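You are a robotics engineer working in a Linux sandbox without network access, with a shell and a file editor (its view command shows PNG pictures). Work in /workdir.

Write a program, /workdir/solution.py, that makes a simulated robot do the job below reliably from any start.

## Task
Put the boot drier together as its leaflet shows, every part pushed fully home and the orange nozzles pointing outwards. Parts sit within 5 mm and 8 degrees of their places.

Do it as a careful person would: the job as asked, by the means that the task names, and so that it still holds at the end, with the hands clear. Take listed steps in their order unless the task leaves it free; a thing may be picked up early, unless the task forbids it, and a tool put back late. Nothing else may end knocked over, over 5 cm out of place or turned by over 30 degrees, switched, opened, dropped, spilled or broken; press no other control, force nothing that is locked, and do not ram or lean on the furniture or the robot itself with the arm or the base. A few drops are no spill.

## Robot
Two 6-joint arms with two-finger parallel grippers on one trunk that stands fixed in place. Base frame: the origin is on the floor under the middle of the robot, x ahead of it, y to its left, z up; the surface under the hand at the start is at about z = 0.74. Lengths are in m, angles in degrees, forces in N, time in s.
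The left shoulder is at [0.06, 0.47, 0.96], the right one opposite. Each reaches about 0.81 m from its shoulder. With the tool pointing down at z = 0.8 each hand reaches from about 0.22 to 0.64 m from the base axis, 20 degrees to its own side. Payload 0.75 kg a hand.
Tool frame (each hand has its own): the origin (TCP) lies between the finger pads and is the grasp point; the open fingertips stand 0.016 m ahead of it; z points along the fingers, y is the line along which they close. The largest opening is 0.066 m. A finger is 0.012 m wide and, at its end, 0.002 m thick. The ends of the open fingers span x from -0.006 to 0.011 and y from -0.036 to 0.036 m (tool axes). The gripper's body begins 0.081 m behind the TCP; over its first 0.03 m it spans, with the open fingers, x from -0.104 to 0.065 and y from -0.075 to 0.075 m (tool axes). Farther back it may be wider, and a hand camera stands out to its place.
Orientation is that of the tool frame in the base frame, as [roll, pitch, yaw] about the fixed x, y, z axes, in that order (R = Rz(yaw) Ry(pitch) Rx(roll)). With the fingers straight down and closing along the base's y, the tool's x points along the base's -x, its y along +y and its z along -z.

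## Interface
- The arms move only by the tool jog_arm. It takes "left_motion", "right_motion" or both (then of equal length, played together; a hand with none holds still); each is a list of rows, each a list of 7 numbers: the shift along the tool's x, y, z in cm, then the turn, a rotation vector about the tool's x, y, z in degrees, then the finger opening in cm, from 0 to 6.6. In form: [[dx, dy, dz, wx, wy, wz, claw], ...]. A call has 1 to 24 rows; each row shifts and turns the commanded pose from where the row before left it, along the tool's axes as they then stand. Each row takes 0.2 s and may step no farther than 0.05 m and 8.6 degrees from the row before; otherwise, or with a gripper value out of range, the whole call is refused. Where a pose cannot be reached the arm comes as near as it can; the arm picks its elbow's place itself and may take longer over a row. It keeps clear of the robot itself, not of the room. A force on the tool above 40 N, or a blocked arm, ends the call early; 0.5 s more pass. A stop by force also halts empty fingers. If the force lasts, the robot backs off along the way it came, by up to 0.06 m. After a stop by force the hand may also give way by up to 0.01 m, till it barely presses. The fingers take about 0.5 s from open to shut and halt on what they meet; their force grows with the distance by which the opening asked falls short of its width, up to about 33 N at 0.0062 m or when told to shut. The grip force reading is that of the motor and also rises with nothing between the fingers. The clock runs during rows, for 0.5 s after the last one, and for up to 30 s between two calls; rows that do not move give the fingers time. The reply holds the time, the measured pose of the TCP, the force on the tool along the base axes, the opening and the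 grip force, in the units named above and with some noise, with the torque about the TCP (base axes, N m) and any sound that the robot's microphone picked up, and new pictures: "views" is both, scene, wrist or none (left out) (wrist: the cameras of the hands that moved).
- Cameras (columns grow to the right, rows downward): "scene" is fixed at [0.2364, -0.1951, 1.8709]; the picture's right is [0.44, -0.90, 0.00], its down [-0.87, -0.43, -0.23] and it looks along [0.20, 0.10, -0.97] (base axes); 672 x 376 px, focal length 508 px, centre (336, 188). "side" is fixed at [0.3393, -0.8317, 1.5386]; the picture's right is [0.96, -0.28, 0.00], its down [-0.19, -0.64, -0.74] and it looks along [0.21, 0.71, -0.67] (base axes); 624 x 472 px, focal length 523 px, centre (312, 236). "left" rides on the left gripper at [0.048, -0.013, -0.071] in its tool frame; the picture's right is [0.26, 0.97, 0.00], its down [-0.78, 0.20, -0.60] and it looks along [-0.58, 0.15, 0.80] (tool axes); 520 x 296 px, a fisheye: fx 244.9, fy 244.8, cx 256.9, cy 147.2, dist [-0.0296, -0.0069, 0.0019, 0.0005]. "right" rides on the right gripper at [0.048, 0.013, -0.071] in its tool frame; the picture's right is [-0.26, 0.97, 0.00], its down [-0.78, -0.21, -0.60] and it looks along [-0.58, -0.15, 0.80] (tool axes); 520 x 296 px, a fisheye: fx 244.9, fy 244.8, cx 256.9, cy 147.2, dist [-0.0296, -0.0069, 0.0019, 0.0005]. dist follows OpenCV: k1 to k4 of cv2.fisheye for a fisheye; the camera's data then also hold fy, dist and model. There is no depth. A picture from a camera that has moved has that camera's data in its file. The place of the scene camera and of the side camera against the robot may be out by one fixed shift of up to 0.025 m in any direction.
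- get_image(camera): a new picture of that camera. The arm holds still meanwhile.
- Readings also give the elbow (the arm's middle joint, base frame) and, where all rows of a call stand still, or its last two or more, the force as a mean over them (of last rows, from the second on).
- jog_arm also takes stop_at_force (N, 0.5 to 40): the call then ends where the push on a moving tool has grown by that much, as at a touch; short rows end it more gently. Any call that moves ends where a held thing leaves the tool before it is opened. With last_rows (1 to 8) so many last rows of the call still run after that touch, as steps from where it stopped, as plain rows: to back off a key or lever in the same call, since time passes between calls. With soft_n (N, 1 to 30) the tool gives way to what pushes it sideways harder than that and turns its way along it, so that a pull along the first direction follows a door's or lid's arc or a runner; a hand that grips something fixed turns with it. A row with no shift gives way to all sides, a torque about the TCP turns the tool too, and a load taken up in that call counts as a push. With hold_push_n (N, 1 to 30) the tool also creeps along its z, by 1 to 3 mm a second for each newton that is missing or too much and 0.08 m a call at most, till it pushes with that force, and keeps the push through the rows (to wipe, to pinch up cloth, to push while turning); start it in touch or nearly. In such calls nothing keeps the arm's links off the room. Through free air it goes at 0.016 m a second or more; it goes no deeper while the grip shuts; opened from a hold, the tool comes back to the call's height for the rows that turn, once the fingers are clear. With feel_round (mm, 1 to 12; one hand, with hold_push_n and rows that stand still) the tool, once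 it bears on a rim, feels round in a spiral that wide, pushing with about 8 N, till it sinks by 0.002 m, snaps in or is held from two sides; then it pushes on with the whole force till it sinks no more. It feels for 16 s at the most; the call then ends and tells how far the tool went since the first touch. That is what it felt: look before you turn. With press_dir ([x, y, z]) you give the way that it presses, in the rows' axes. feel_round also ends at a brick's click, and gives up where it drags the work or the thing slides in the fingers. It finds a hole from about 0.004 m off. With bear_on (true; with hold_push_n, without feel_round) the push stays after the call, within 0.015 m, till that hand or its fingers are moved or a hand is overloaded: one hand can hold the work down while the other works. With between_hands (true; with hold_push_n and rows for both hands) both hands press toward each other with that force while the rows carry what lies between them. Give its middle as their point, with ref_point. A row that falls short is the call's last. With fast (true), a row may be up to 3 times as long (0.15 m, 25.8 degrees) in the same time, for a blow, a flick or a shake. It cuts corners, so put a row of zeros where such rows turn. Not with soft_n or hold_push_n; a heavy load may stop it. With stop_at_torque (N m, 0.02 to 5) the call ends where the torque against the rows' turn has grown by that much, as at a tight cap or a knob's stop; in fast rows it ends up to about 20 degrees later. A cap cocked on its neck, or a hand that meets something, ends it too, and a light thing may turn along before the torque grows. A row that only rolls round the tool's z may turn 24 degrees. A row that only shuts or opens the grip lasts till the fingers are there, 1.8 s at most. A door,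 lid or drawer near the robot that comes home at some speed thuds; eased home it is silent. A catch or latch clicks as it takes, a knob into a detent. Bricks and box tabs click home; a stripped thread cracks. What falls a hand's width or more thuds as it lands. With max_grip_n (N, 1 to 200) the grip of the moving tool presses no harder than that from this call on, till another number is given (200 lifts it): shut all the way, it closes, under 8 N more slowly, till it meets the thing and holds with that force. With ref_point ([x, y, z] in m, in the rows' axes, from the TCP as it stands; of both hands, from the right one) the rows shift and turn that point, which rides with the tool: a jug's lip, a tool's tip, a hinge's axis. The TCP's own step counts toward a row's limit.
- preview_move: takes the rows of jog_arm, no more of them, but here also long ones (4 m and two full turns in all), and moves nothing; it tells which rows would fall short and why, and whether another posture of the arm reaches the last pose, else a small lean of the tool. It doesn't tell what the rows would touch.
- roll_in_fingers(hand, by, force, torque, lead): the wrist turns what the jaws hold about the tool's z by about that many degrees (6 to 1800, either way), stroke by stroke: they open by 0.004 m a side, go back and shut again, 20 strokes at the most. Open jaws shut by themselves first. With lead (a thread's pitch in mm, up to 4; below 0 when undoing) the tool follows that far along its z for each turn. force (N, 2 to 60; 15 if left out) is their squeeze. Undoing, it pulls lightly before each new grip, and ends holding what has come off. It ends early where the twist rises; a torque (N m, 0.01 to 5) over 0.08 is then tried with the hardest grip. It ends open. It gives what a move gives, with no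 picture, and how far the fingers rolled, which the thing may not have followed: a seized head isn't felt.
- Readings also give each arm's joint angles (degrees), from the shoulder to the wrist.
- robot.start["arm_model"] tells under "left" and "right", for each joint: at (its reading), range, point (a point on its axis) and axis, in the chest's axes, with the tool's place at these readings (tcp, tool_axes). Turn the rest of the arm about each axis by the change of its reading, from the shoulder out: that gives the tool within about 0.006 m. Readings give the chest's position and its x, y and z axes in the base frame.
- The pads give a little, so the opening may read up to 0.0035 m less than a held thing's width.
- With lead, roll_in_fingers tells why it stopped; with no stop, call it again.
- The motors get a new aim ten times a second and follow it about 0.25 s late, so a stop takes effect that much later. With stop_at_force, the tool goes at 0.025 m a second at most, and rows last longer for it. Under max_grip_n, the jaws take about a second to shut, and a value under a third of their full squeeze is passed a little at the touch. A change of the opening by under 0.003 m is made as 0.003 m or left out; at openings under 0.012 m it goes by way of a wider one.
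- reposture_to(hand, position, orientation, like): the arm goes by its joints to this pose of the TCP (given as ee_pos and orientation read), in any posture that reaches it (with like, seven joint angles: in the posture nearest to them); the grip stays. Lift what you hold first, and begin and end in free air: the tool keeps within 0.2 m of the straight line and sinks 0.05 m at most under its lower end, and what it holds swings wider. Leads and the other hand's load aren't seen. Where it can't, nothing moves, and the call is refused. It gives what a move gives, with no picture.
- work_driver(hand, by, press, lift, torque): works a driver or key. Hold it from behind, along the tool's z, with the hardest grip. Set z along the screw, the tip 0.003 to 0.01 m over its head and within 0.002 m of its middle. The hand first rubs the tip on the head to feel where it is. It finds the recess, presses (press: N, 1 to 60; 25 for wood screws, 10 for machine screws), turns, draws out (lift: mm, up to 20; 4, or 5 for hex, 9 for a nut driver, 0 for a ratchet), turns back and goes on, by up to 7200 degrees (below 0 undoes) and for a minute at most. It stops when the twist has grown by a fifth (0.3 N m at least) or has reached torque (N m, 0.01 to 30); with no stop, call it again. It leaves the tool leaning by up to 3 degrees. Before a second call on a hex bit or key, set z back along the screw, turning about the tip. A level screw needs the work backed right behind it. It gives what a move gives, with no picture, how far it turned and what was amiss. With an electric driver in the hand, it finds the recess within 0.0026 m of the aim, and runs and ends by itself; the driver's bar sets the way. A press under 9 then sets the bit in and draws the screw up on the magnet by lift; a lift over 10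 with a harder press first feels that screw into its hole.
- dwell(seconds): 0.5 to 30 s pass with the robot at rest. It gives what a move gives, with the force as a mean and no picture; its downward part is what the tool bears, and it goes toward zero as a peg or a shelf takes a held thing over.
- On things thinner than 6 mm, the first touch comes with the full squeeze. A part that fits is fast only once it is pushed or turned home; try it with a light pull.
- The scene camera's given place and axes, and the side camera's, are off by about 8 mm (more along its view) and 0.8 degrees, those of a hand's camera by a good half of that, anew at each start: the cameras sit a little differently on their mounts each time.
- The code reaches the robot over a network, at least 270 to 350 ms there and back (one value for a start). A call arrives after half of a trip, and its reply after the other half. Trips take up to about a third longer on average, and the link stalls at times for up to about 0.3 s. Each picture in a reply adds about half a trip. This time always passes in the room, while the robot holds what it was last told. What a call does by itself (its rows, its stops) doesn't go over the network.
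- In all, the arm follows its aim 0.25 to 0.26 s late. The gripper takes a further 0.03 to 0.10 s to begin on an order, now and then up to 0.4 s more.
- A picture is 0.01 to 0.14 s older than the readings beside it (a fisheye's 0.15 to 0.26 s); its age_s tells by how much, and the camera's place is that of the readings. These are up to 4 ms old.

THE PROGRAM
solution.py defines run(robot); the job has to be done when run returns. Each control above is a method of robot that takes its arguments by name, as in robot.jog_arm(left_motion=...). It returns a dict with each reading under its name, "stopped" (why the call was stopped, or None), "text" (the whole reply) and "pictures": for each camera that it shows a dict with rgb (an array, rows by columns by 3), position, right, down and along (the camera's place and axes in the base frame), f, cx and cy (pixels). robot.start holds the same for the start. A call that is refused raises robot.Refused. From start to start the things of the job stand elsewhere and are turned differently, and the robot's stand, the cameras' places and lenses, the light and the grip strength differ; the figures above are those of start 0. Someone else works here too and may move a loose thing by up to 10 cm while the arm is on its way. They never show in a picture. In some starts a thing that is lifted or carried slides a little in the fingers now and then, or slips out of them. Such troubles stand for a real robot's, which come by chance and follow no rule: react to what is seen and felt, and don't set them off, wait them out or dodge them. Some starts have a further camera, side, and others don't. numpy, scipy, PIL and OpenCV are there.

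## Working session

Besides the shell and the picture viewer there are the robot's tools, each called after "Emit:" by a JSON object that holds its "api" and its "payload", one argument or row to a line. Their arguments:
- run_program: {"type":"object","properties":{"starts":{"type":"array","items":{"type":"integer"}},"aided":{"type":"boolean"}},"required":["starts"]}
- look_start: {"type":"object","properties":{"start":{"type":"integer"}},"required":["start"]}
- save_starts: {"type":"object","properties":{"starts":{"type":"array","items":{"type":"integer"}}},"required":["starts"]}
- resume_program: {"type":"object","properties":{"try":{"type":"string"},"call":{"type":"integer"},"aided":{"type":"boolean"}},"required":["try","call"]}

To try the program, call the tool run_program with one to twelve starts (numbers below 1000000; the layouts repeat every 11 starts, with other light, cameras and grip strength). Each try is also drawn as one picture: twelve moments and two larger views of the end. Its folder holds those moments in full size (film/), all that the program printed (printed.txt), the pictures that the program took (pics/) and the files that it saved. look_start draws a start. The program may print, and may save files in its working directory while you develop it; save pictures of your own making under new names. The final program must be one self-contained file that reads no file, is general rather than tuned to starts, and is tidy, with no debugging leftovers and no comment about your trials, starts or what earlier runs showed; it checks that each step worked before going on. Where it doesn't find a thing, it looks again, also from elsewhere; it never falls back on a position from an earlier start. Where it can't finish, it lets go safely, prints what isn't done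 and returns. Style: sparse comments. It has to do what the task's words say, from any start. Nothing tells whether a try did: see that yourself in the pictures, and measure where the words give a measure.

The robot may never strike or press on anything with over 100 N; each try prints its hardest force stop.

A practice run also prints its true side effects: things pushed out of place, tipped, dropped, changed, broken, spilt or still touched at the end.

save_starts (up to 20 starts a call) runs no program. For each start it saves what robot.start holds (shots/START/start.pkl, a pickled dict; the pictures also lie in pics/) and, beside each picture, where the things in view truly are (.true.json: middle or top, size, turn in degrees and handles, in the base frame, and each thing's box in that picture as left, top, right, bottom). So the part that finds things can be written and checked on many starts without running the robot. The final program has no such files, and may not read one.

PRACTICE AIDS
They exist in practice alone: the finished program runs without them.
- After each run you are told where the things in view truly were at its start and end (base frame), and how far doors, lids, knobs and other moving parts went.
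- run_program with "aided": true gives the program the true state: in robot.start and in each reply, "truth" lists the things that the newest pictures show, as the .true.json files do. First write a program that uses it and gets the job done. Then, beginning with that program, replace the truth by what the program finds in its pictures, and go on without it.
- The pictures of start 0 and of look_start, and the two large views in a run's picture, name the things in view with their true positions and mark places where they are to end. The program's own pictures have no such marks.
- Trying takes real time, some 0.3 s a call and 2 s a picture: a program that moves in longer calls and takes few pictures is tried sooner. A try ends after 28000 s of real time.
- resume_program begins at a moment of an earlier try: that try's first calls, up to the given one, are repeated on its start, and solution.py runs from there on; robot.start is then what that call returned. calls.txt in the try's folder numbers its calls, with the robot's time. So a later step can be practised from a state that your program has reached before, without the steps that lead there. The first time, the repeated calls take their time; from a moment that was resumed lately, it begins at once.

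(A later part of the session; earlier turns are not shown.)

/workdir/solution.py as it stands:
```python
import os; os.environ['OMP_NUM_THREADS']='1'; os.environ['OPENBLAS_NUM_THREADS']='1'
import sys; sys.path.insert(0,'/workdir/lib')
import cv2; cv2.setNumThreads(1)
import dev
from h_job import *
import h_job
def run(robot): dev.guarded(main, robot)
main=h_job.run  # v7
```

Emit:
{"api": "run_program", "payload": {
  "starts": [99,100,101,102,103,104,105,106,107,108,109]
}}

```text
start 99: the program ran to its end; ended at 1047 s after 484 calls; force stops 0; side effects: none; picture: runs/042_start99/film.png
truly, at the start (base frame, m): boot drier base middle [0.587, 0.042, 0.777], turned -83.0 degrees; long pipe middle [0.582, 0.335, 0.823], turned -89.0 degrees; short pipe middle [0.492, 0.334, 0.788], turned -89.0 degrees; boot nozzle middle [0.526, -0.228, 0.783], turned -84.0 degrees; glove paddle middle [0.442, -0.241, 0.788], turned -84.0 degrees; long pipe middle [0.583, 0.245, 0.823], turned -89.0 degrees; short pipe middle [0.493, 0.244, 0.788], turned -89.0 degrees; boot nozzle middle [0.537, -0.333, 0.783], turned -84.0 degrees; glove paddle middle [0.467, -0.325, 0.788], turned -45.0 degrees; charcoal filter middle [0.631, -0.273, 0.774], turned -84.0 degrees; nozzle tray middle [0.542, -0.283, 0.748], turned -84.0 degrees; pipe tray middle [0.538, 0.289, 0.746], turned -89.0 degrees
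truly, at the end (base frame, m): boot drier base middle [0.288, -0.011, 0.777], turned -89.0 degrees; long pipe middle [0.333, -0.081, 0.876], turned -90.0 degrees; short pipe middle [0.253, -0.081, 0.841], turned 90.0 degrees; boot nozzle middle [0.331, 0.073, 0.976], turned 91.0 degrees; glove paddle middle [0.253, -0.081, 0.911], turned -90.0 degrees; long pipe middle [0.331, 0.059, 0.876], turned -89.0 degrees; short pipe middle [0.251, 0.059, 0.841], turned -89.0 degrees; boot nozzle middle [0.333, -0.095, 0.976], turned -90.0 degrees; glove paddle middle [0.252, 0.06, 0.911], turned -89.0 degrees; charcoal filter middle [0.292, -0.011, 0.79], turned -89.0 degrees; teal towel middle [0.555, 0.592, 0.761], its own corners [[0.572, 0.6, 0.743], [0.666, 0.631, 0.754], [0.521, 0.617, 0.777], [0.407, 0.65, 0.743]], 24% lying open; yellow t-shirt middle [0.583, -0.551, 0.772], its own corners (two of the hem, then the upper outer ends) [[0.504, -0.555, 0.741], [0.576, -0.547, 0.741], [0.632, -0.649, 0.741], [0.528, -0.474, 0.741]], the middle of its top edge [0.667, -0.573, 0.745], 21% lying open

start 100: the program ran to its end; ended at 1092 s after 512 calls; force stops 0; side effects: none; picture: runs/042_start100/film.png
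truly, at the start (base frame, m): boot drier base middle [0.588, 0.067, 0.777], turned -95.0 degrees; long pipe middle [0.595, 0.379, 0.823], turned -84.0 degrees; short pipe middle [0.506, 0.369, 0.788], turned -84.0 degrees; boot nozzle middle [0.521, -0.146, 0.783], turned -90.0 degrees; glove paddle middle [0.436, -0.149, 0.788], turned -90.0 degrees; long pipe middle [0.605, 0.289, 0.823], turned -84.0 degrees; short pipe middle [0.515, 0.28, 0.788], turned -84.0 degrees; boot nozzle middle [0.619, -0.272, 0.783], turned 22.0 degrees; glove paddle middle [0.466, -0.367, 0.784], turned 113.0 degrees; charcoal filter middle [0.621, -0.202, 0.774], turned -90.0 degrees; nozzle tray middle [0.531, -0.202, 0.748], turned -90.0 degrees; pipe tray middle [0.555, 0.329, 0.746], turned -84.0 degrees
truly, at the end (base frame, m): boot drier base middle [0.287, -0.003, 0.777], turned -92.0 degrees; long pipe middle [0.328, -0.075, 0.876], turned -92.0 degrees; short pipe middle [0.249, -0.072, 0.841], turned 88.0 degrees; boot nozzle middle [0.327, -0.089, 0.976], turned -92.0 degrees; glove paddle middle [0.249, -0.072, 0.911], turned -92.0 degrees; long pipe middle [0.334, 0.065, 0.876], turned -92.0 degrees; short pipe middle [0.254, 0.068, 0.841], turned -92.0 degrees; boot nozzle middle [0.334, 0.079, 0.976], turned 88.0 degrees; glove paddle middle [0.254, 0.068, 0.911], turned -92.0 degrees; charcoal filter middle [0.291, -0.004, 0.79], turned -92.0 degrees; yellow t-shirt middle [0.583, -0.501, 0.772], its own corners (two of the hem, then the upper outer ends) [[0.504, -0.505, 0.741], [0.576, -0.497, 0.741], [0.632, -0.599, 0.741], [0.528, -0.424, 0.741]], the middle of its top edge [0.667, -0.523, 0.745], 21% lying open

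start 101: the program ran to its end; ended at 1105 s after 523 calls; force stops 0; side effects: none; picture: runs/042_start101/film.png
truly, at the start (base frame, m): boot drier base middle [0.594, 0.043, 0.777], turned -98.0 degrees; long pipe middle [0.603, 0.343, 0.823], turned -100.0 degrees; short pipe middle [0.515, 0.359, 0.788], turned -100.0 degrees; boot nozzle middle [0.535, -0.205, 0.783], turned -98.0 degrees; glove paddle middle [0.45, -0.198, 0.788], turned -98.0 degrees; long pipe middle [0.587, 0.254, 0.823], turned -100.0 degrees; short pipe middle [0.499, 0.27, 0.788], turned -100.0 degrees; boot nozzle middle [0.542, -0.341, 0.783], turned -33.0 degrees; glove paddle middle [0.649, -0.341, 0.788], turned 89.0 degrees; charcoal filter middle [0.626, -0.274, 0.774], turned -98.0 degrees; nozzle tray middle [0.537, -0.262, 0.748], turned -98.0 degrees; teal towel middle [0.555, 0.592, 0.761], its own corners [[0.572, 0.6, 0.743], [0.666, 0.631, 0.754], [0.521, 0.617, 0.777], [0.407, 0.65, 0.743]], 24% lying open
truly, at the end (base frame, m): boot drier base middle [0.286, 0.005, 0.777], turned -88.0 degrees; long pipe middle [0.332, -0.064, 0.876], turned -88.0 degrees; short pipe middle [0.248, 0.074, 0.841], turned 92.0 degrees; boot nozzle middle [0.332, -0.077, 0.976], turned -88.0 degrees; glove paddle middle [0.248, 0.074, 0.911], turned -88.0 degrees; long pipe middle [0.327, 0.076, 0.876], turned 92.0 degrees; short pipe middle [0.252, -0.066, 0.841], turned 92.0 degrees; boot nozzle middle [0.327, 0.09, 0.976], turned 92.0 degrees; glove paddle middle [0.252, -0.066, 0.911], turned 93.0 degrees; charcoal filter middle [0.29, 0.005, 0.79], turned -88.0 degrees; teal towel middle [0.555, 0.592, 0.761], its own corners [[0.572, 0.6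, 0.743], [0.666, 0.631, 0.754], [0.521, 0.617, 0.777], [0.407, 0.65, 0.743]], 24% lying open; yellow t-shirt middle [0.583, -0.551, 0.772], its own corners (two of the hem, then the upper outer ends) [[0.504, -0.555, 0.741], [0.576, -0.547, 0.741], [0.632, -0.649, 0.741], [0.528, -0.474, 0.741]], the middle of its top edge [0.667, -0.573, 0.745], 21% lying open

start 102: the program ran to its end; ended at 1025 s after 462 calls; force stops 0; side effects: none; picture: runs/042_start102/film.png
truly, at the start (base frame, m): boot drier base middle [0.579, 0.127, 0.777], turned -90.0 degrees; long pipe middle [0.602, 0.412, 0.823], turned -93.0 degrees; short pipe middle [0.512, 0.416, 0.788], turned -93.0 degrees; boot nozzle middle [0.551, -0.1, 0.783], turned -92.0 degrees; glove paddle middle [0.465, -0.102, 0.788], turned -92.0 degrees; long pipe middle [0.597, 0.322, 0.823], turned -93.0 degrees; short pipe middle [0.507, 0.326, 0.788], turned -93.0 degrees; boot nozzle middle [0.68, -0.21, 0.783], turned -5.0 degrees; glove paddle middle [0.474, -0.306, 0.784], turned 126.0 degrees; charcoal filter middle [0.649, -0.159, 0.774], turned -92.0 degrees; nozzle tray middle [0.559, -0.156, 0.748], turned -92.0 degrees; pipe tray middle [0.555, 0.369, 0.746], turned -93.0 degrees
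truly, at the end (base frame, m): boot drier base middle [0.288, -0.016, 0.777], turned -91.0 degrees; long pipe middle [0.33, -0.087, 0.876], turned -92.0 degrees; short pipe middle [0.253, 0.055, 0.841], turned 89.0 degrees; boot nozzle middle [0.329, -0.101, 0.976], turned -92.0 degrees; glove paddle middle [0.252, 0.055, 0.911], turned -91.0 degrees; long pipe middle [0.333, 0.053, 0.876], turned -91.0 degrees; short pipe middle [0.25, -0.085, 0.841], turned 89.0 degrees; boot nozzle middle [0.333, 0.067, 0.976], turned 89.0 degrees; glove paddle middle [0.25, -0.085, 0.911], turned -91.0 degrees; charcoal filter middle [0.292, -0.016, 0.79], turned 89.0 degrees; yellow t-shirt middle [0.583, -0.451, 0.772], its own corners (two of the hem, then the upper outer ends) [[0.504, -0.455, 0.741], [0.576, -0.447, 0.741], [0.632, -0.549, 0.741], [0.528, -0.374, 0.741]], the middle of its top edge [0.667, -0.473, 0.745], 21% lying open; pipe tray middle [0.555, 0.369, 0.746], turned -93.0 degrees

start 103: the program ran to its end; ended at 1079 s after 523 calls; force stops 0; side effects: none; picture: runs/042_start103/film.png
truly, at the start (base frame, m): boot drier base middle [0.598, 0.129, 0.777], turned -88.0 degrees; long pipe middle [0.602, 0.423, 0.823], turned -99.0 degrees; short pipe middle [0.513, 0.437, 0.788], turned -99.0 degrees; boot nozzle middle [0.524, -0.111, 0.783], turned -91.0 degrees; glove paddle middle [0.439, -0.113, 0.788], turned -91.0 degrees; long pipe middle [0.588, 0.334, 0.823], turned -99.0 degrees; short pipe middle [0.499, 0.348, 0.788], turned -99.0 degrees; boot nozzle middle [0.631, -0.241, 0.783], turned 75.0 degrees; glove paddle middle [0.539, -0.237, 0.788], turned -117.0 degrees; charcoal filter middle [0.623,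 -0.169, 0.774], turned -91.0 degrees; yellow t-shirt middle [0.583, -0.451, 0.772], its own corners (two of the hem, then the upper outer ends) [[0.504, -0.455, 0.741], [0.576, -0.447, 0.741], [0.632, -0.549, 0.741], [0.528, -0.374, 0.741]], the middle of its top edge [0.667, -0.473, 0.745], 21% lying open; teal towel middle [0.555, 0.692, 0.761], its own corners [[0.572, 0.7, 0.743], [0.666, 0.731, 0.754], [0.521, 0.717, 0.777], [0.407, 0.75, 0.743]], 24% lying open
truly, at the end (base frame, m): boot drier base middle [0.287, -0.008, 0.777], turned -92.0 degrees; long pipe middle [0.329, -0.08, 0.876], turned -92.0 degrees; short pipe middle [0.252, 0.062, 0.841], turned 88.0 degrees; boot nozzle middle [0.328, -0.094, 0.976], turned -92.0 degrees; glove paddle middle [0.249, -0.078, 0.911], turned -91.0 degrees; long pipe middle [0.332, 0.06, 0.876], turned -92.0 degrees; short pipe middle [0.249, -0.078, 0.841], turned 89.0 degrees; boot nozzle middle [0.332, 0.074, 0.976], turned 88.0 degrees; glove paddle middle [0.252, 0.063, 0.911], turned -92.0 degrees; charcoal filter middle [0.291, -0.009, 0.79], turned 89.0 degrees; yellow t-shirt middle [0.583, -0.451, 0.772], its own corners (two of the hem, then the upper outer ends) [[0.504, -0.455, 0.741], [0.576, -0.447, 0.741], [0.632, -0.549, 0.741], [0.528, -0.374, 0.741]], the middle of its top edge [0.667, -0.473, 0.745], 21% lying open; pipe tray middle [0.55, 0.386, 0.746], turned -99.0 degrees

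start 104: the program ran to its end; ended at 1035 s after 475 calls; force stops 0; side effects: none; picture: runs/042_start104/film.png
truly, at the start (base frame, m): boot drier base middle [0.58, -0.015, 0.777], turned -95.0 degrees; long pipe middle [0.603, 0.32, 0.823], turned -94.0 degrees; short pipe middle [0.513, 0.327, 0.788], turned -94.0 degrees; boot nozzle middle [0.556, -0.253, 0.783], turned -89.0 degrees; glove paddle middle [0.471, -0.259, 0.788], turned -89.0 degrees; long pipe middle [0.596, 0.23, 0.823], turned -94.0 degrees; short pipe middle [0.506, 0.237, 0.788], turned -94.0 degrees; boot nozzle middle [0.516, -0.464, 0.779], turned 53.0 degrees; glove paddle middle [0.474, -0.363, 0.788], turned -89.0 degrees; charcoal filter middle [0.658, -0.307, 0.774], turned -89.0 degrees; pipe tray middle [0.554, 0.279, 0.746], turned -94.0 degrees; nozzle tray middle [0.568, -0.309, 0.748], turned -89.0 degrees
truly, at the end (base frame, m): boot drier base middle [0.293, -0.012, 0.777], turned -96.0 degrees; long pipe middle [0.329, -0.087, 0.876], turned -96.0 degrees; short pipe middle [0.249, -0.078, 0.841], turned 83.0 degrees; boot nozzle middle [0.328, -0.101, 0.976], turned -96.0 degrees; glove paddle middle [0.25, -0.078, 0.911], turned 83.0 degrees; long pipe middle [0.344, 0.052, 0.876], turned -96.0 degrees; short pipe middle [0.265, 0.061, 0.841], turned -96.0 degrees; boot nozzle middle [0.346, 0.066, 0.976], turned 84.0 degrees; glove paddle middle [0.264, 0.061, 0.911], turned -96.0 degrees; charcoal filter middle [0.297, -0.013, 0.79], turned 84.0 degrees; teal towel middle [0.555, 0.542, 0.761], its own corners [[0.572, 0.55, 0.743], [0.666, 0.581, 0.754], [0.521, 0.567, 0.777], [0.407, 0.6, 0.743]], 24% lying open; yellow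 t-shirt middle [0.583, -0.601, 0.772], its own corners (two of the hem, then the upper outer ends) [[0.504, -0.605, 0.741], [0.576, -0.597, 0.741], [0.632, -0.699, 0.741], [0.528, -0.524, 0.741]], the middle of its top edge [0.667, -0.623, 0.745], 21% lying open

start 105: the program ran to its end; ended at 1106 s after 495 calls; force stops 0; side effects: none; picture: runs/042_start105/film.png
truly, at the start (base frame, m): boot drier base middle [0.584, 0.104, 0.777], turned -84.0 degrees; long pipe middle [0.602, 0.396, 0.823], turned -97.0 degrees; short pipe middle [0.512, 0.407, 0.788], turned -97.0 degrees; boot nozzle middle [0.555, -0.104, 0.783], turned -90.0 degrees; glove paddle middle [0.47, -0.108, 0.788], turned -90.0 degrees; long pipe middle [0.591, 0.307, 0.823], turned -97.0 degrees; short pipe middle [0.501, 0.318, 0.788], turned -97.0 degrees; boot nozzle middle [0.47, -0.207, 0.783], turned -147.0 degrees; glove paddle middle [0.473, -0.319, 0.784], turned 97.0 degrees; charcoal filter middle [0.655, -0.16, 0.774], turned -90.0 degrees; yellow t-shirt middle [0.583, -0.451, 0.772], its own corners (two of the hem, then the upper outer ends) [[0.504, -0.455, 0.741], [0.576, -0.447, 0.741], [0.632, -0.549, 0.741], [0.528, -0.374, 0.741]], the middle of its top edge [0.667, -0.473, 0.745], 21% lying open
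truly, at the end (base frame, m): boot drier base middle [0.285, -0.011, 0.777], turned -90.0 degrees; long pipe middle [0.329, -0.082, 0.876], turned -91.0 degrees; short pipe middle [0.249, -0.081, 0.841], turned 90.0 degrees; boot nozzle middle [0.329, -0.096, 0.976], turned -90.0 degrees; glove paddle middle [0.249, -0.081, 0.911], turned 90.0 degrees; long pipe middle [0.329, 0.058, 0.876], turned -90.0 degrees; short pipe middle [0.249, 0.058, 0.841], turned 90.0 degrees; boot nozzle middle [0.329, 0.072, 0.976], turned 90.0 degrees; glove paddle middle [0.248, 0.059, 0.911], turned 90.0 degrees; charcoal filter middle [0.289, -0.011, 0.79], turned -89.0 degrees; yellow t-shirt middle [0.583, -0.451, 0.772], its own corners (two of the hem, then the upper outer ends) [[0.504, -0.455, 0.741], [0.576, -0.447, 0.741], [0.632, -0.549, 0.741], [0.528, -0.374, 0.741]], the middle of its top edge [0.667, -0.473, 0.745], 21% lying open; pipe tray middle [0.551, 0.357, 0.746], turned -97.0 degrees

start 106: the program ran to its end; ended at 1126 s after 514 calls; force stops 0; side effects: none; picture: runs/042_start106/film.png
truly, at the start (base frame, m): boot drier base middle [0.582, 0.045, 0.777], turned -88.0 degrees; long pipe middle [0.595, 0.373, 0.823], turned -98.0 degrees; short pipe middle [0.506, 0.386, 0.788], turned -98.0 degrees; boot nozzle middle [0.529, -0.219, 0.783], turned -86.0 degrees; glove paddle middle [0.445, -0.228, 0.788], turned -86.0 degrees; long pipe middle [0.583, 0.284, 0.823], turned -98.0 degrees; short pipe middle [0.494, 0.297, 0.788], turned -98.0 degrees; boot nozzle middle [0.542, -0.309, 0.783], turned 86.0 degrees; glove paddle middle [0.61, -0.33, 0.788], turned -92.0 degrees; charcoal filter middle [0.632, -0.268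, 0.774], turned -86.0 degrees; yellow t-shirt middle [0.583, -0.551, 0.772], its own corners (two of the hem, then the upper outer ends) [[0.504, -0.555, 0.741], [0.576, -0.547, 0.741], [0.632, -0.649, 0.741], [0.528, -0.474, 0.741]], the middle of its top edge [0.667, -0.573, 0.745], 21% lying open; pipe tray middle [0.544, 0.335, 0.746], turned -98.0 degrees
truly, at the end (base frame, m): boot drier base middle [0.288, -0.011, 0.777], turned -90.0 degrees; long pipe middle [0.332, -0.081, 0.876], turned -90.0 degrees; short pipe middle [0.252, -0.08, 0.841], turned 89.0 degrees; boot nozzle middle [0.333, 0.073, 0.976], turned 90.0 degrees; glove paddle middle [0.252, 0.059, 0.911], turned -90.0 degrees; long pipe middle [0.333, 0.059, 0.876], turned -90.0 degrees; short pipe middle [0.253, 0.059, 0.841], turned 90.0 degrees; boot nozzle middle [0.332, -0.095, 0.976], turned -90.0 degrees; glove paddle middle [0.251, -0.08, 0.911], turned 89.0 degrees; charcoal filter middle [0.293, -0.011, 0.79], turned 90.0 degrees; yellow t-shirt middle [0.583, -0.551, 0.772], its own corners (two of the hem, then the upper outer ends) [[0.504, -0.555, 0.741], [0.576, -0.547, 0.741], [0.632, -0.649, 0.741], [0.528, -0.474, 0.741]], the middle of its top edge [0.667, -0.573, 0.745], 21% lying open; teal towel middle [0.555, 0.592, 0.761], its own corners [[0.572, 0.6, 0.743], [0.666, 0.631, 0.754], [0.521, 0.617, 0.777], [0.407, 0.65, 0.743]], 24% lying open; pipe tray middle [0.544, 0.335, 0.746], turned -98.0 degrees

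start 107: the program ran to its end; ended at 1044 s after 463 calls; force stops 0; side effects: none; picture: runs/042_start107/film.png
truly, at the start (base frame, m): boot drier base middle [0.582, -0.062, 0.777], turned -84.0 degrees; long pipe middle [0.595, 0.264, 0.823], turned -94.0 degrees; short pipe middle [0.505, 0.271, 0.788], turned -94.0 degrees; boot nozzle middle [0.555, -0.304, 0.783], turned -90.0 degrees; glove paddle middle [0.47, -0.308, 0.788], turned -90.0 degrees; long pipe middle [0.588, 0.174, 0.823], turned -94.0 degrees; short pipe middle [0.498, 0.181, 0.788], turned -94.0 degrees; boot nozzle middle [0.534, -0.407, 0.783], turned 73.0 degrees; glove paddle middle [0.574, -0.52, 0.784], turned -129.0 degrees; charcoal filter middle [0.655, -0.36, 0.774], turned -90.0 degrees; pipe tray middle [0.547, 0.223, 0.746], turned -94.0 degrees
truly, at the end (base frame, m): boot drier base middle [0.294, -0.017, 0.777], turned -91.0 degrees; long pipe middle [0.337, -0.088, 0.876], turned -91.0 degrees; short pipe middle [0.259, 0.054, 0.841], turned -91.0 degrees; boot nozzle middle [0.337, -0.102, 0.976], turned -90.0 degrees; glove paddle middle [0.259, 0.054, 0.911], turned 89.0 degrees; long pipe middle [0.339, 0.053, 0.876], turned -90.0 degrees; short pipe middle [0.257, -0.086, 0.841], turned -91.0 degrees; boot nozzle middle [0.339, 0.066, 0.976], turned 90.0 degrees; glove paddle middle [0.257, -0.086, 0.911], turned 89.0 degrees; charcoal filter middle [0.299, -0.017, 0.79], turned 89.0 degrees; teal towel middle [0.555, 0.492, 0.761], its own corners [[0.572, 0.5, 0.743], [0.666, 0.531, 0.754], [0.521, 0.517, 0.777], [0.407, 0.55, 0.743]], 24% lying open; nozzle tray middle [0.565, -0.36, 0.748], turned -90.0 degrees

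start 108: the program ran to its end; ended at 1304 s after 616 calls; force stops 0; side effects: none; picture: runs/042_start108/film.png
truly, at the start (base frame, m): boot drier base middle [0.599, 0.036, 0.777], turned -76.0 degrees; long pipe middle [0.585, 0.362, 0.823], turned -90.0 degrees; short pipe middle [0.495, 0.361, 0.788], turned -90.0 degrees; boot nozzle middle [0.552, -0.209, 0.783], turned -87.0 degrees; glove paddle middle [0.468, -0.218, 0.788], turned -87.0 degrees; long pipe middle [0.585, 0.272, 0.823], turned -90.0 degrees; short pipe middle [0.495, 0.271, 0.788], turned -90.0 degrees; boot nozzle middle [0.524, -0.402, 0.764], turned -172.0 degrees; glove paddle middle [0.663, -0.321, 0.788], turned 89.0 degrees; charcoal filter middle [0.655, -0.26, 0.774], turned -87.0 degrees; pipe tray middle [0.54, 0.317, 0.746], turned -90.0 degrees; yellow t-shirt middle [0.583, -0.551, 0.772], its own corners (two of the hem, then the upper outer ends) [[0.504, -0.555, 0.741], [0.576, -0.547, 0.741], [0.632, -0.649, 0.741], [0.528, -0.474, 0.741]], the middle of its top edge [0.667, -0.573, 0.745], 21% lying open
truly, at the end (base frame, m): boot drier base middle [0.291, 0.005, 0.777], turned -87.0 degrees; long pipe middle [0.338, -0.062, 0.876], turned -88.0 degrees; short pipe middle [0.258, -0.067, 0.841], turned 93.0 degrees; boot nozzle middle [0.339, -0.076, 0.976], turned -88.0 degrees; glove paddle middle [0.251, 0.074, 0.911], turned -88.0 degrees; long pipe middle [0.331, 0.077, 0.876], turned 93.0 degrees; short pipe middle [0.252, 0.073, 0.841], turned 92.0 degrees; boot nozzle middle [0.33, 0.091, 0.976], turned 93.0 degrees; glove paddle middle [0.258, -0.067, 0.911], turned 94.0 degrees; charcoal filter middle [0.295, 0.005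, 0.79], turned -87.0 degrees; teal towel middle [0.555, 0.592, 0.761], its own corners [[0.572, 0.6, 0.743], [0.666, 0.631, 0.754], [0.521, 0.617, 0.777], [0.407, 0.65, 0.743]], 24% lying open; yellow t-shirt middle [0.583, -0.551, 0.772], its own corners (two of the hem, then the upper outer ends) [[0.504, -0.555, 0.741], [0.576, -0.547, 0.741], [0.632, -0.649, 0.741], [0.528, -0.474, 0.741]], the middle of its top edge [0.667, -0.573, 0.745], 21% lying open; pipe tray middle [0.541, 0.317, 0.746], turned -89.0 degrees

start 109: the program ran to its end; ended at 1178 s after 556 calls; force stops 0; side effects: none; picture: runs/042_start109/film.png
truly, at the start (base frame, m): boot drier base middle [0.601, 0.133, 0.777], turned -94.0 degrees; long pipe middle [0.605, 0.479, 0.823], turned -99.0 degrees; short pipe middle [0.516, 0.493, 0.788], turned -99.0 degrees; boot nozzle middle [0.555, -0.104, 0.783], turned -90.0 degrees; glove paddle middle [0.47, -0.108, 0.788], turned -90.0 degrees; long pipe middle [0.591, 0.39, 0.823], turned -99.0 degrees; short pipe middle [0.502, 0.404, 0.788], turned -99.0 degrees; boot nozzle middle [0.537, -0.222, 0.783], turned -63.0 degrees; glove paddle middle [0.483, -0.328, 0.784], turned 51.0 degrees; charcoal filter middle [0.655, -0.16, 0.774], turned -90.0 degrees; pipe tray middle [0.553, 0.442, 0.746], turned -99.0 degrees; nozzle tray middle [0.565, -0.16, 0.748], turned -90.0 degrees; teal towel middle [0.555, 0.692, 0.761], its own corners [[0.572, 0.7, 0.743], [0.666, 0.731, 0.754], [0.521, 0.717, 0.777], [0.407, 0.75, 0.743]], 24% lying open
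truly, at the end (base frame, m): boot drier base middle [0.287, -0.007, 0.777], turned -91.0 degrees; long pipe middle [0.331, 0.062, 0.876], turned -91.0 degrees; short pipe middle [0.25, -0.077, 0.841], turned 88.0 degrees; boot nozzle middle [0.33, -0.092, 0.976], turned -92.0 degrees; glove paddle middle [0.251, 0.063, 0.911], turned -91.0 degrees; long pipe middle [0.33, -0.078, 0.876], turned 89.0 degrees; short pipe middle [0.251, 0.063, 0.841], turned 89.0 degrees; boot nozzle middle [0.331, 0.076, 0.976], turned 89.0 degrees; glove paddle middle [0.25, -0.076, 0.911], turned 88.0 degrees; charcoal filter middle [0.291, -0.008, 0.79], turned -90.0 degrees; yellow t-shirt middle [0.583, -0.451, 0.772], its own corners (two of the hem, then the upper outer ends) [[0.504, -0.455, 0.741], [0.576, -0.447, 0.741], [0.632, -0.549, 0.741], [0.528, -0.374, 0.741]], the middle of its top edge [0.667, -0.473, 0.745], 21% lying open; pipe tray middle [0.553, 0.442, 0.746], turned -99.0 degrees
```

```bash
cd /workdir && ls && wc -l lib/*.py && cat build.py && cat doc.txt && python tmp/ev.py 042
```

```text
build.py
doc.txt
head.py
lib
old
pics
runs
shots
solution.py
src
start0
stress.txt
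stress2.txt
stress3.txt
stress4.txt
tmp
tools.py
   129 lib/a_geometry.py
   169 lib/b_shapes.py
   110 lib/c_belief.py
   244 lib/d_vision.py
    87 lib/dev.py
   220 lib/e_arm.py
   340 lib/f_world.py
   201 lib/g_plan.py
   531 lib/h_job.py
  2031 total
"""Concatenates lib/ into the self-contained solution.py."""
import re,glob,sys
doc=open('/workdir/doc.txt').read()
out=[doc]
for f in sorted(glob.glob('/workdir/lib/[a-h]_*.py')):
    L=[l for l in open(f).read().split('\n') if not l.rstrip().endswith('# dev') and not re.match(r'from [a-h]_\w+ import \*',l)]
    out.append('\n'.join(L).strip('\n')+'\n')
s=out[0]+'\n'+'\n\n'.join(out[1:])
s=re.sub(r'\n{4,}','\n\n\n',s)
open(sys.argv[1] if sys.argv[1:] else '/workdir/solution.py','w').write(s)
compile(s,'solution.py','exec'); print(len(s.split('\n')),'lines')
"""Assembles the boot drier: filter, long pipes, nozzles, short pipes, glove paddles.

The parts are found and followed by fitting their outlines in the hand cameras' pictures, which also tells how far the
arms' readings are off. The base is first drawn into reach; then each part is fetched, set in by sight, pressed home
and looked at again.
"""
042_start99 [482] h h h 71:forget base [0.358 0.049 0.74 ] h | 110:fil 3.2 r ok1 z-1.3 
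   145:lon 0.0 l F ok1 z0.1 
   184:lon 0.0 l F ok1 z-0.2 | 226:noz 1.9 r ok1 z-0.8 
   265:noz 8.9 r F B ok1 z-1.2 | 316:sho 1.5 l ok1 z1.1 
   354:sho 0.0 l F ok1 z0.7 
   390:pad 1.9 r 403:Jpad[0,0,-7,0,-2,6] ok1 z-0.1 
   435:pad 2.8 r F ok1 z-0.6 477:CHECK  
042_start100 [510] h h h h h h | 140:fil 4.8 r ok1 z-1.7 | 179:lon 0.0 l ok1 z0.5 | 227:lon 0.0 l ok1 z0.3 | 265:noz 0.5 r ok1 z-1.4 | 310:noz 0.3 r ok1 z0. 
   349:sho 1.4 l 361:Jsho[0,3,-21,71,4,-5] ok1 z0.7 | 389:sho 0.0 l ok1 z1. 
   423:pad 1.8 r 467:Jpad[0,0,1,-15,12,0] ok1 z0.5 
   467:pad 3.0 r ok1 z0.4 508:CHECK  
042_start101 [520] h h h h h h | 146:fil 2.5 r ok1 z-1.7 | 186:lon 0.0 l ok1 z0. | 235:lon 0.0 l ok1 z-0.2 | 272:noz 0.0 r ok1 z-0.9 
   310:noz 0.1 r F B ok1 z-0.5 
   354:sho 1.3 l 363:Jsho[0,-4,-7,-50,-3,-4] ok1 z0.9 
   388:sho 0.0 l 410:Jsho[0,2,-3,34,8,-5] F ok1 z0.4 | 430:pad 1.7 r ok1 z0.3 
   472:pad 3.0 r ok1 z-0. 514:CHECK  
042_start102 [462] h 27:Jbas[3,19,0,-11,6,-46] 34:forget base [0.606 0.131 0.74 ] 36:FLIP h h h h | 118:fil 8.2 r ok1 z-2.2 
   160:lon 0.0 l F ok1 z0.3 
   199:lon 0.0 l F ok1 z0.2 
   231:noz 1.0 r ok1 z-0.4 281:NOT HOME filter False | 284:noz 1.3 r ok1 z-0.6 | 317:sho 1.4 l ok1 z0.5 | 355:sho 0.0 l ok1 z0.1 | 384:pad 1.9 r ok1 z0.4 
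   419:pad 3.0 r ok1 z-1.5 458:CHECK  
042_start103 [522] h h h h h h h h | 149:fil 9.2 r ok1 z-1.8 | 186:lon 0.1 l ok1 z0.2 | 232:lon 0.0 l ok1 z0.4 
   267:noz 0.6 r 280:Jnoz[-1,0,4,12,152,-2] F B ok1 z-0.7 | 331:noz 0.6 r ok1 z-0.4 
   364:sho 1.2 l 378:Jsho[0,3,-7,62,1,1] ok1 z0.6 
   403:sho 0.0 l F ok1 z0.5 
   439:pad 1.9 r 454:Jpad[4,0,-5,-5,-90,13] ok1 z-0.2 
   477:pad 2.9 r ok1 z0.4 517:CHECK  
042_start104 [474] 6:FLIP h h h h | 100:fil 2.7 r ok1 z-1.9 
   146:lon 0.0 l 168:Jlon[-1,1,-4,5,12,1] F ok1 z0.5 
   189:lon 0.0 l F ok1 z0. 
   224:noz 0.0 r F B ok1 z-0.4 | 274:noz 0.0 r ok1 z-0.3 | 309:sho 1.4 l ok1 z0.6 
   352:sho 0.0 l F ok1 z0.7 | 387:pad 1.7 r ok1 z-1.6 
   433:pad 2.6 r 444:Jpad[0,0,-9,12,-2,8] ok1 z-0.9 469:CHECK  
042_start105 [494] h h 48:forget base [0.553 0.111 0.74 ] h h h h h | 139:fil 5.3 r ok1 z-1.7 
   183:lon 0.0 l F ok1 z0.6 
   221:lon 0.0 l F ok1 z0.3 | 260:noz 6.9 r ok1 z-0.5 | 303:noz 1.1 r ok1 z-1.7 
   335:sho 1.5 l 348:Jsho[0,2,-6,43,0,5] F ok1 z0.7 | 372:sho 0.0 l ok1 z0.6 | 406:pad 1.9 r ok1 z-1.7 
   448:pad 2.6 r 465:Jpad[2,1,-11,19,0,6] ok1 z-1.7 491:CHECK  
042_start106 [513] h h h h 77:forget base [0.444 0.048 0.74 ] h h h h h h | 174:fil 11.4 r ok1 z-1.5 | 210:lon 0.0 l ok1 z0.1 | 249:lon 0.0 l ok1 z-0.1 
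   283:noz 2.0 r 300:Jnoz[-4,0,7,1,88,-7] ok1 z-0.2 | 321:noz 3.9 r ok1 z-1. | 355:sho 1.5 l ok1 z0.7 
   394:sho 0.0 l F ok1 z0.6 
   426:pad 1.7 r 435:Jpad[-1,0,-9,0,-3,13] ok1 z-2. 
   463:pad 2.6 r 483:Jpad[0,0,-10,-12,23,11] ok1 z-1.1 508:CHECK  
042_start107 [460] 23:forget filter [ 0.614 -0.367  0.776] h h h h h | 123:fil 3.2 r ok1 z-1.9 | 157:lon 0.0 l ok1 z0.2 | 202:lon 0.0 l ok1 z-0.5 
   236:noz 0.2 r 271:Jnoz[0,0,-1,-18,-30,-17] ok1 z-0.6 | 271:noz 0.0 r ok1 z-0.5 | 302:sho 1.5 l ok1 z0.8 | 332:sho 0.0 l ok1 z0.8 | 369:pad 1.9 r ok1 z-0.2 
   411:pad 2.8 r ok1 z-1.8 458:CHECK  
042_start108 [614] h h h h h h h h h h 
   205:fil 9.1 r 235:Jfil[-1,-10,2,-218,26,-1] F B ok1 z-1.4 | 271:lon 0.0 l ok1 z0.1 | 318:lon 0.0 l ok1 z0. 
   353:noz 1.7 r F B F B ok1 z-0.2 | 423:noz 0.1 r ok1 z0.4 | 454:sho 1.3 l ok1 z0.3 | 503:sho 0.0 l ok1 z0.4 | 537:pad 1.9 r ok1 z-0.7 
   570:pad 3.0 r F ok1 z-0.1 612:CHECK  
042_start109 [555] h h h h h h 125:Jpad[-2,8,0,1,1,-5] 129:Jpad[3,-8,0,-8,2,17] h h h h 
   202:fil 5.0 r 239:Jfil[0,-1,1,-14,-13,7] F ok1 z-1.4 | 249:lon 0.0 l ok1 z0.3 | 292:lon 0.0 l ok1 z0.2 | 326:noz 3.5 r ok1 z-0.9 | 365:noz 1.1 r ok1 z-1.5 | 399:sho 1.4 l ok1 z0.7 | 441:sho 0.0 l ok1 z0.7 | 474:pad 1.9 r ok1 z-0.4 
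   516:pad 2.5 r ok1 z-1.1 552:CHECK  
```

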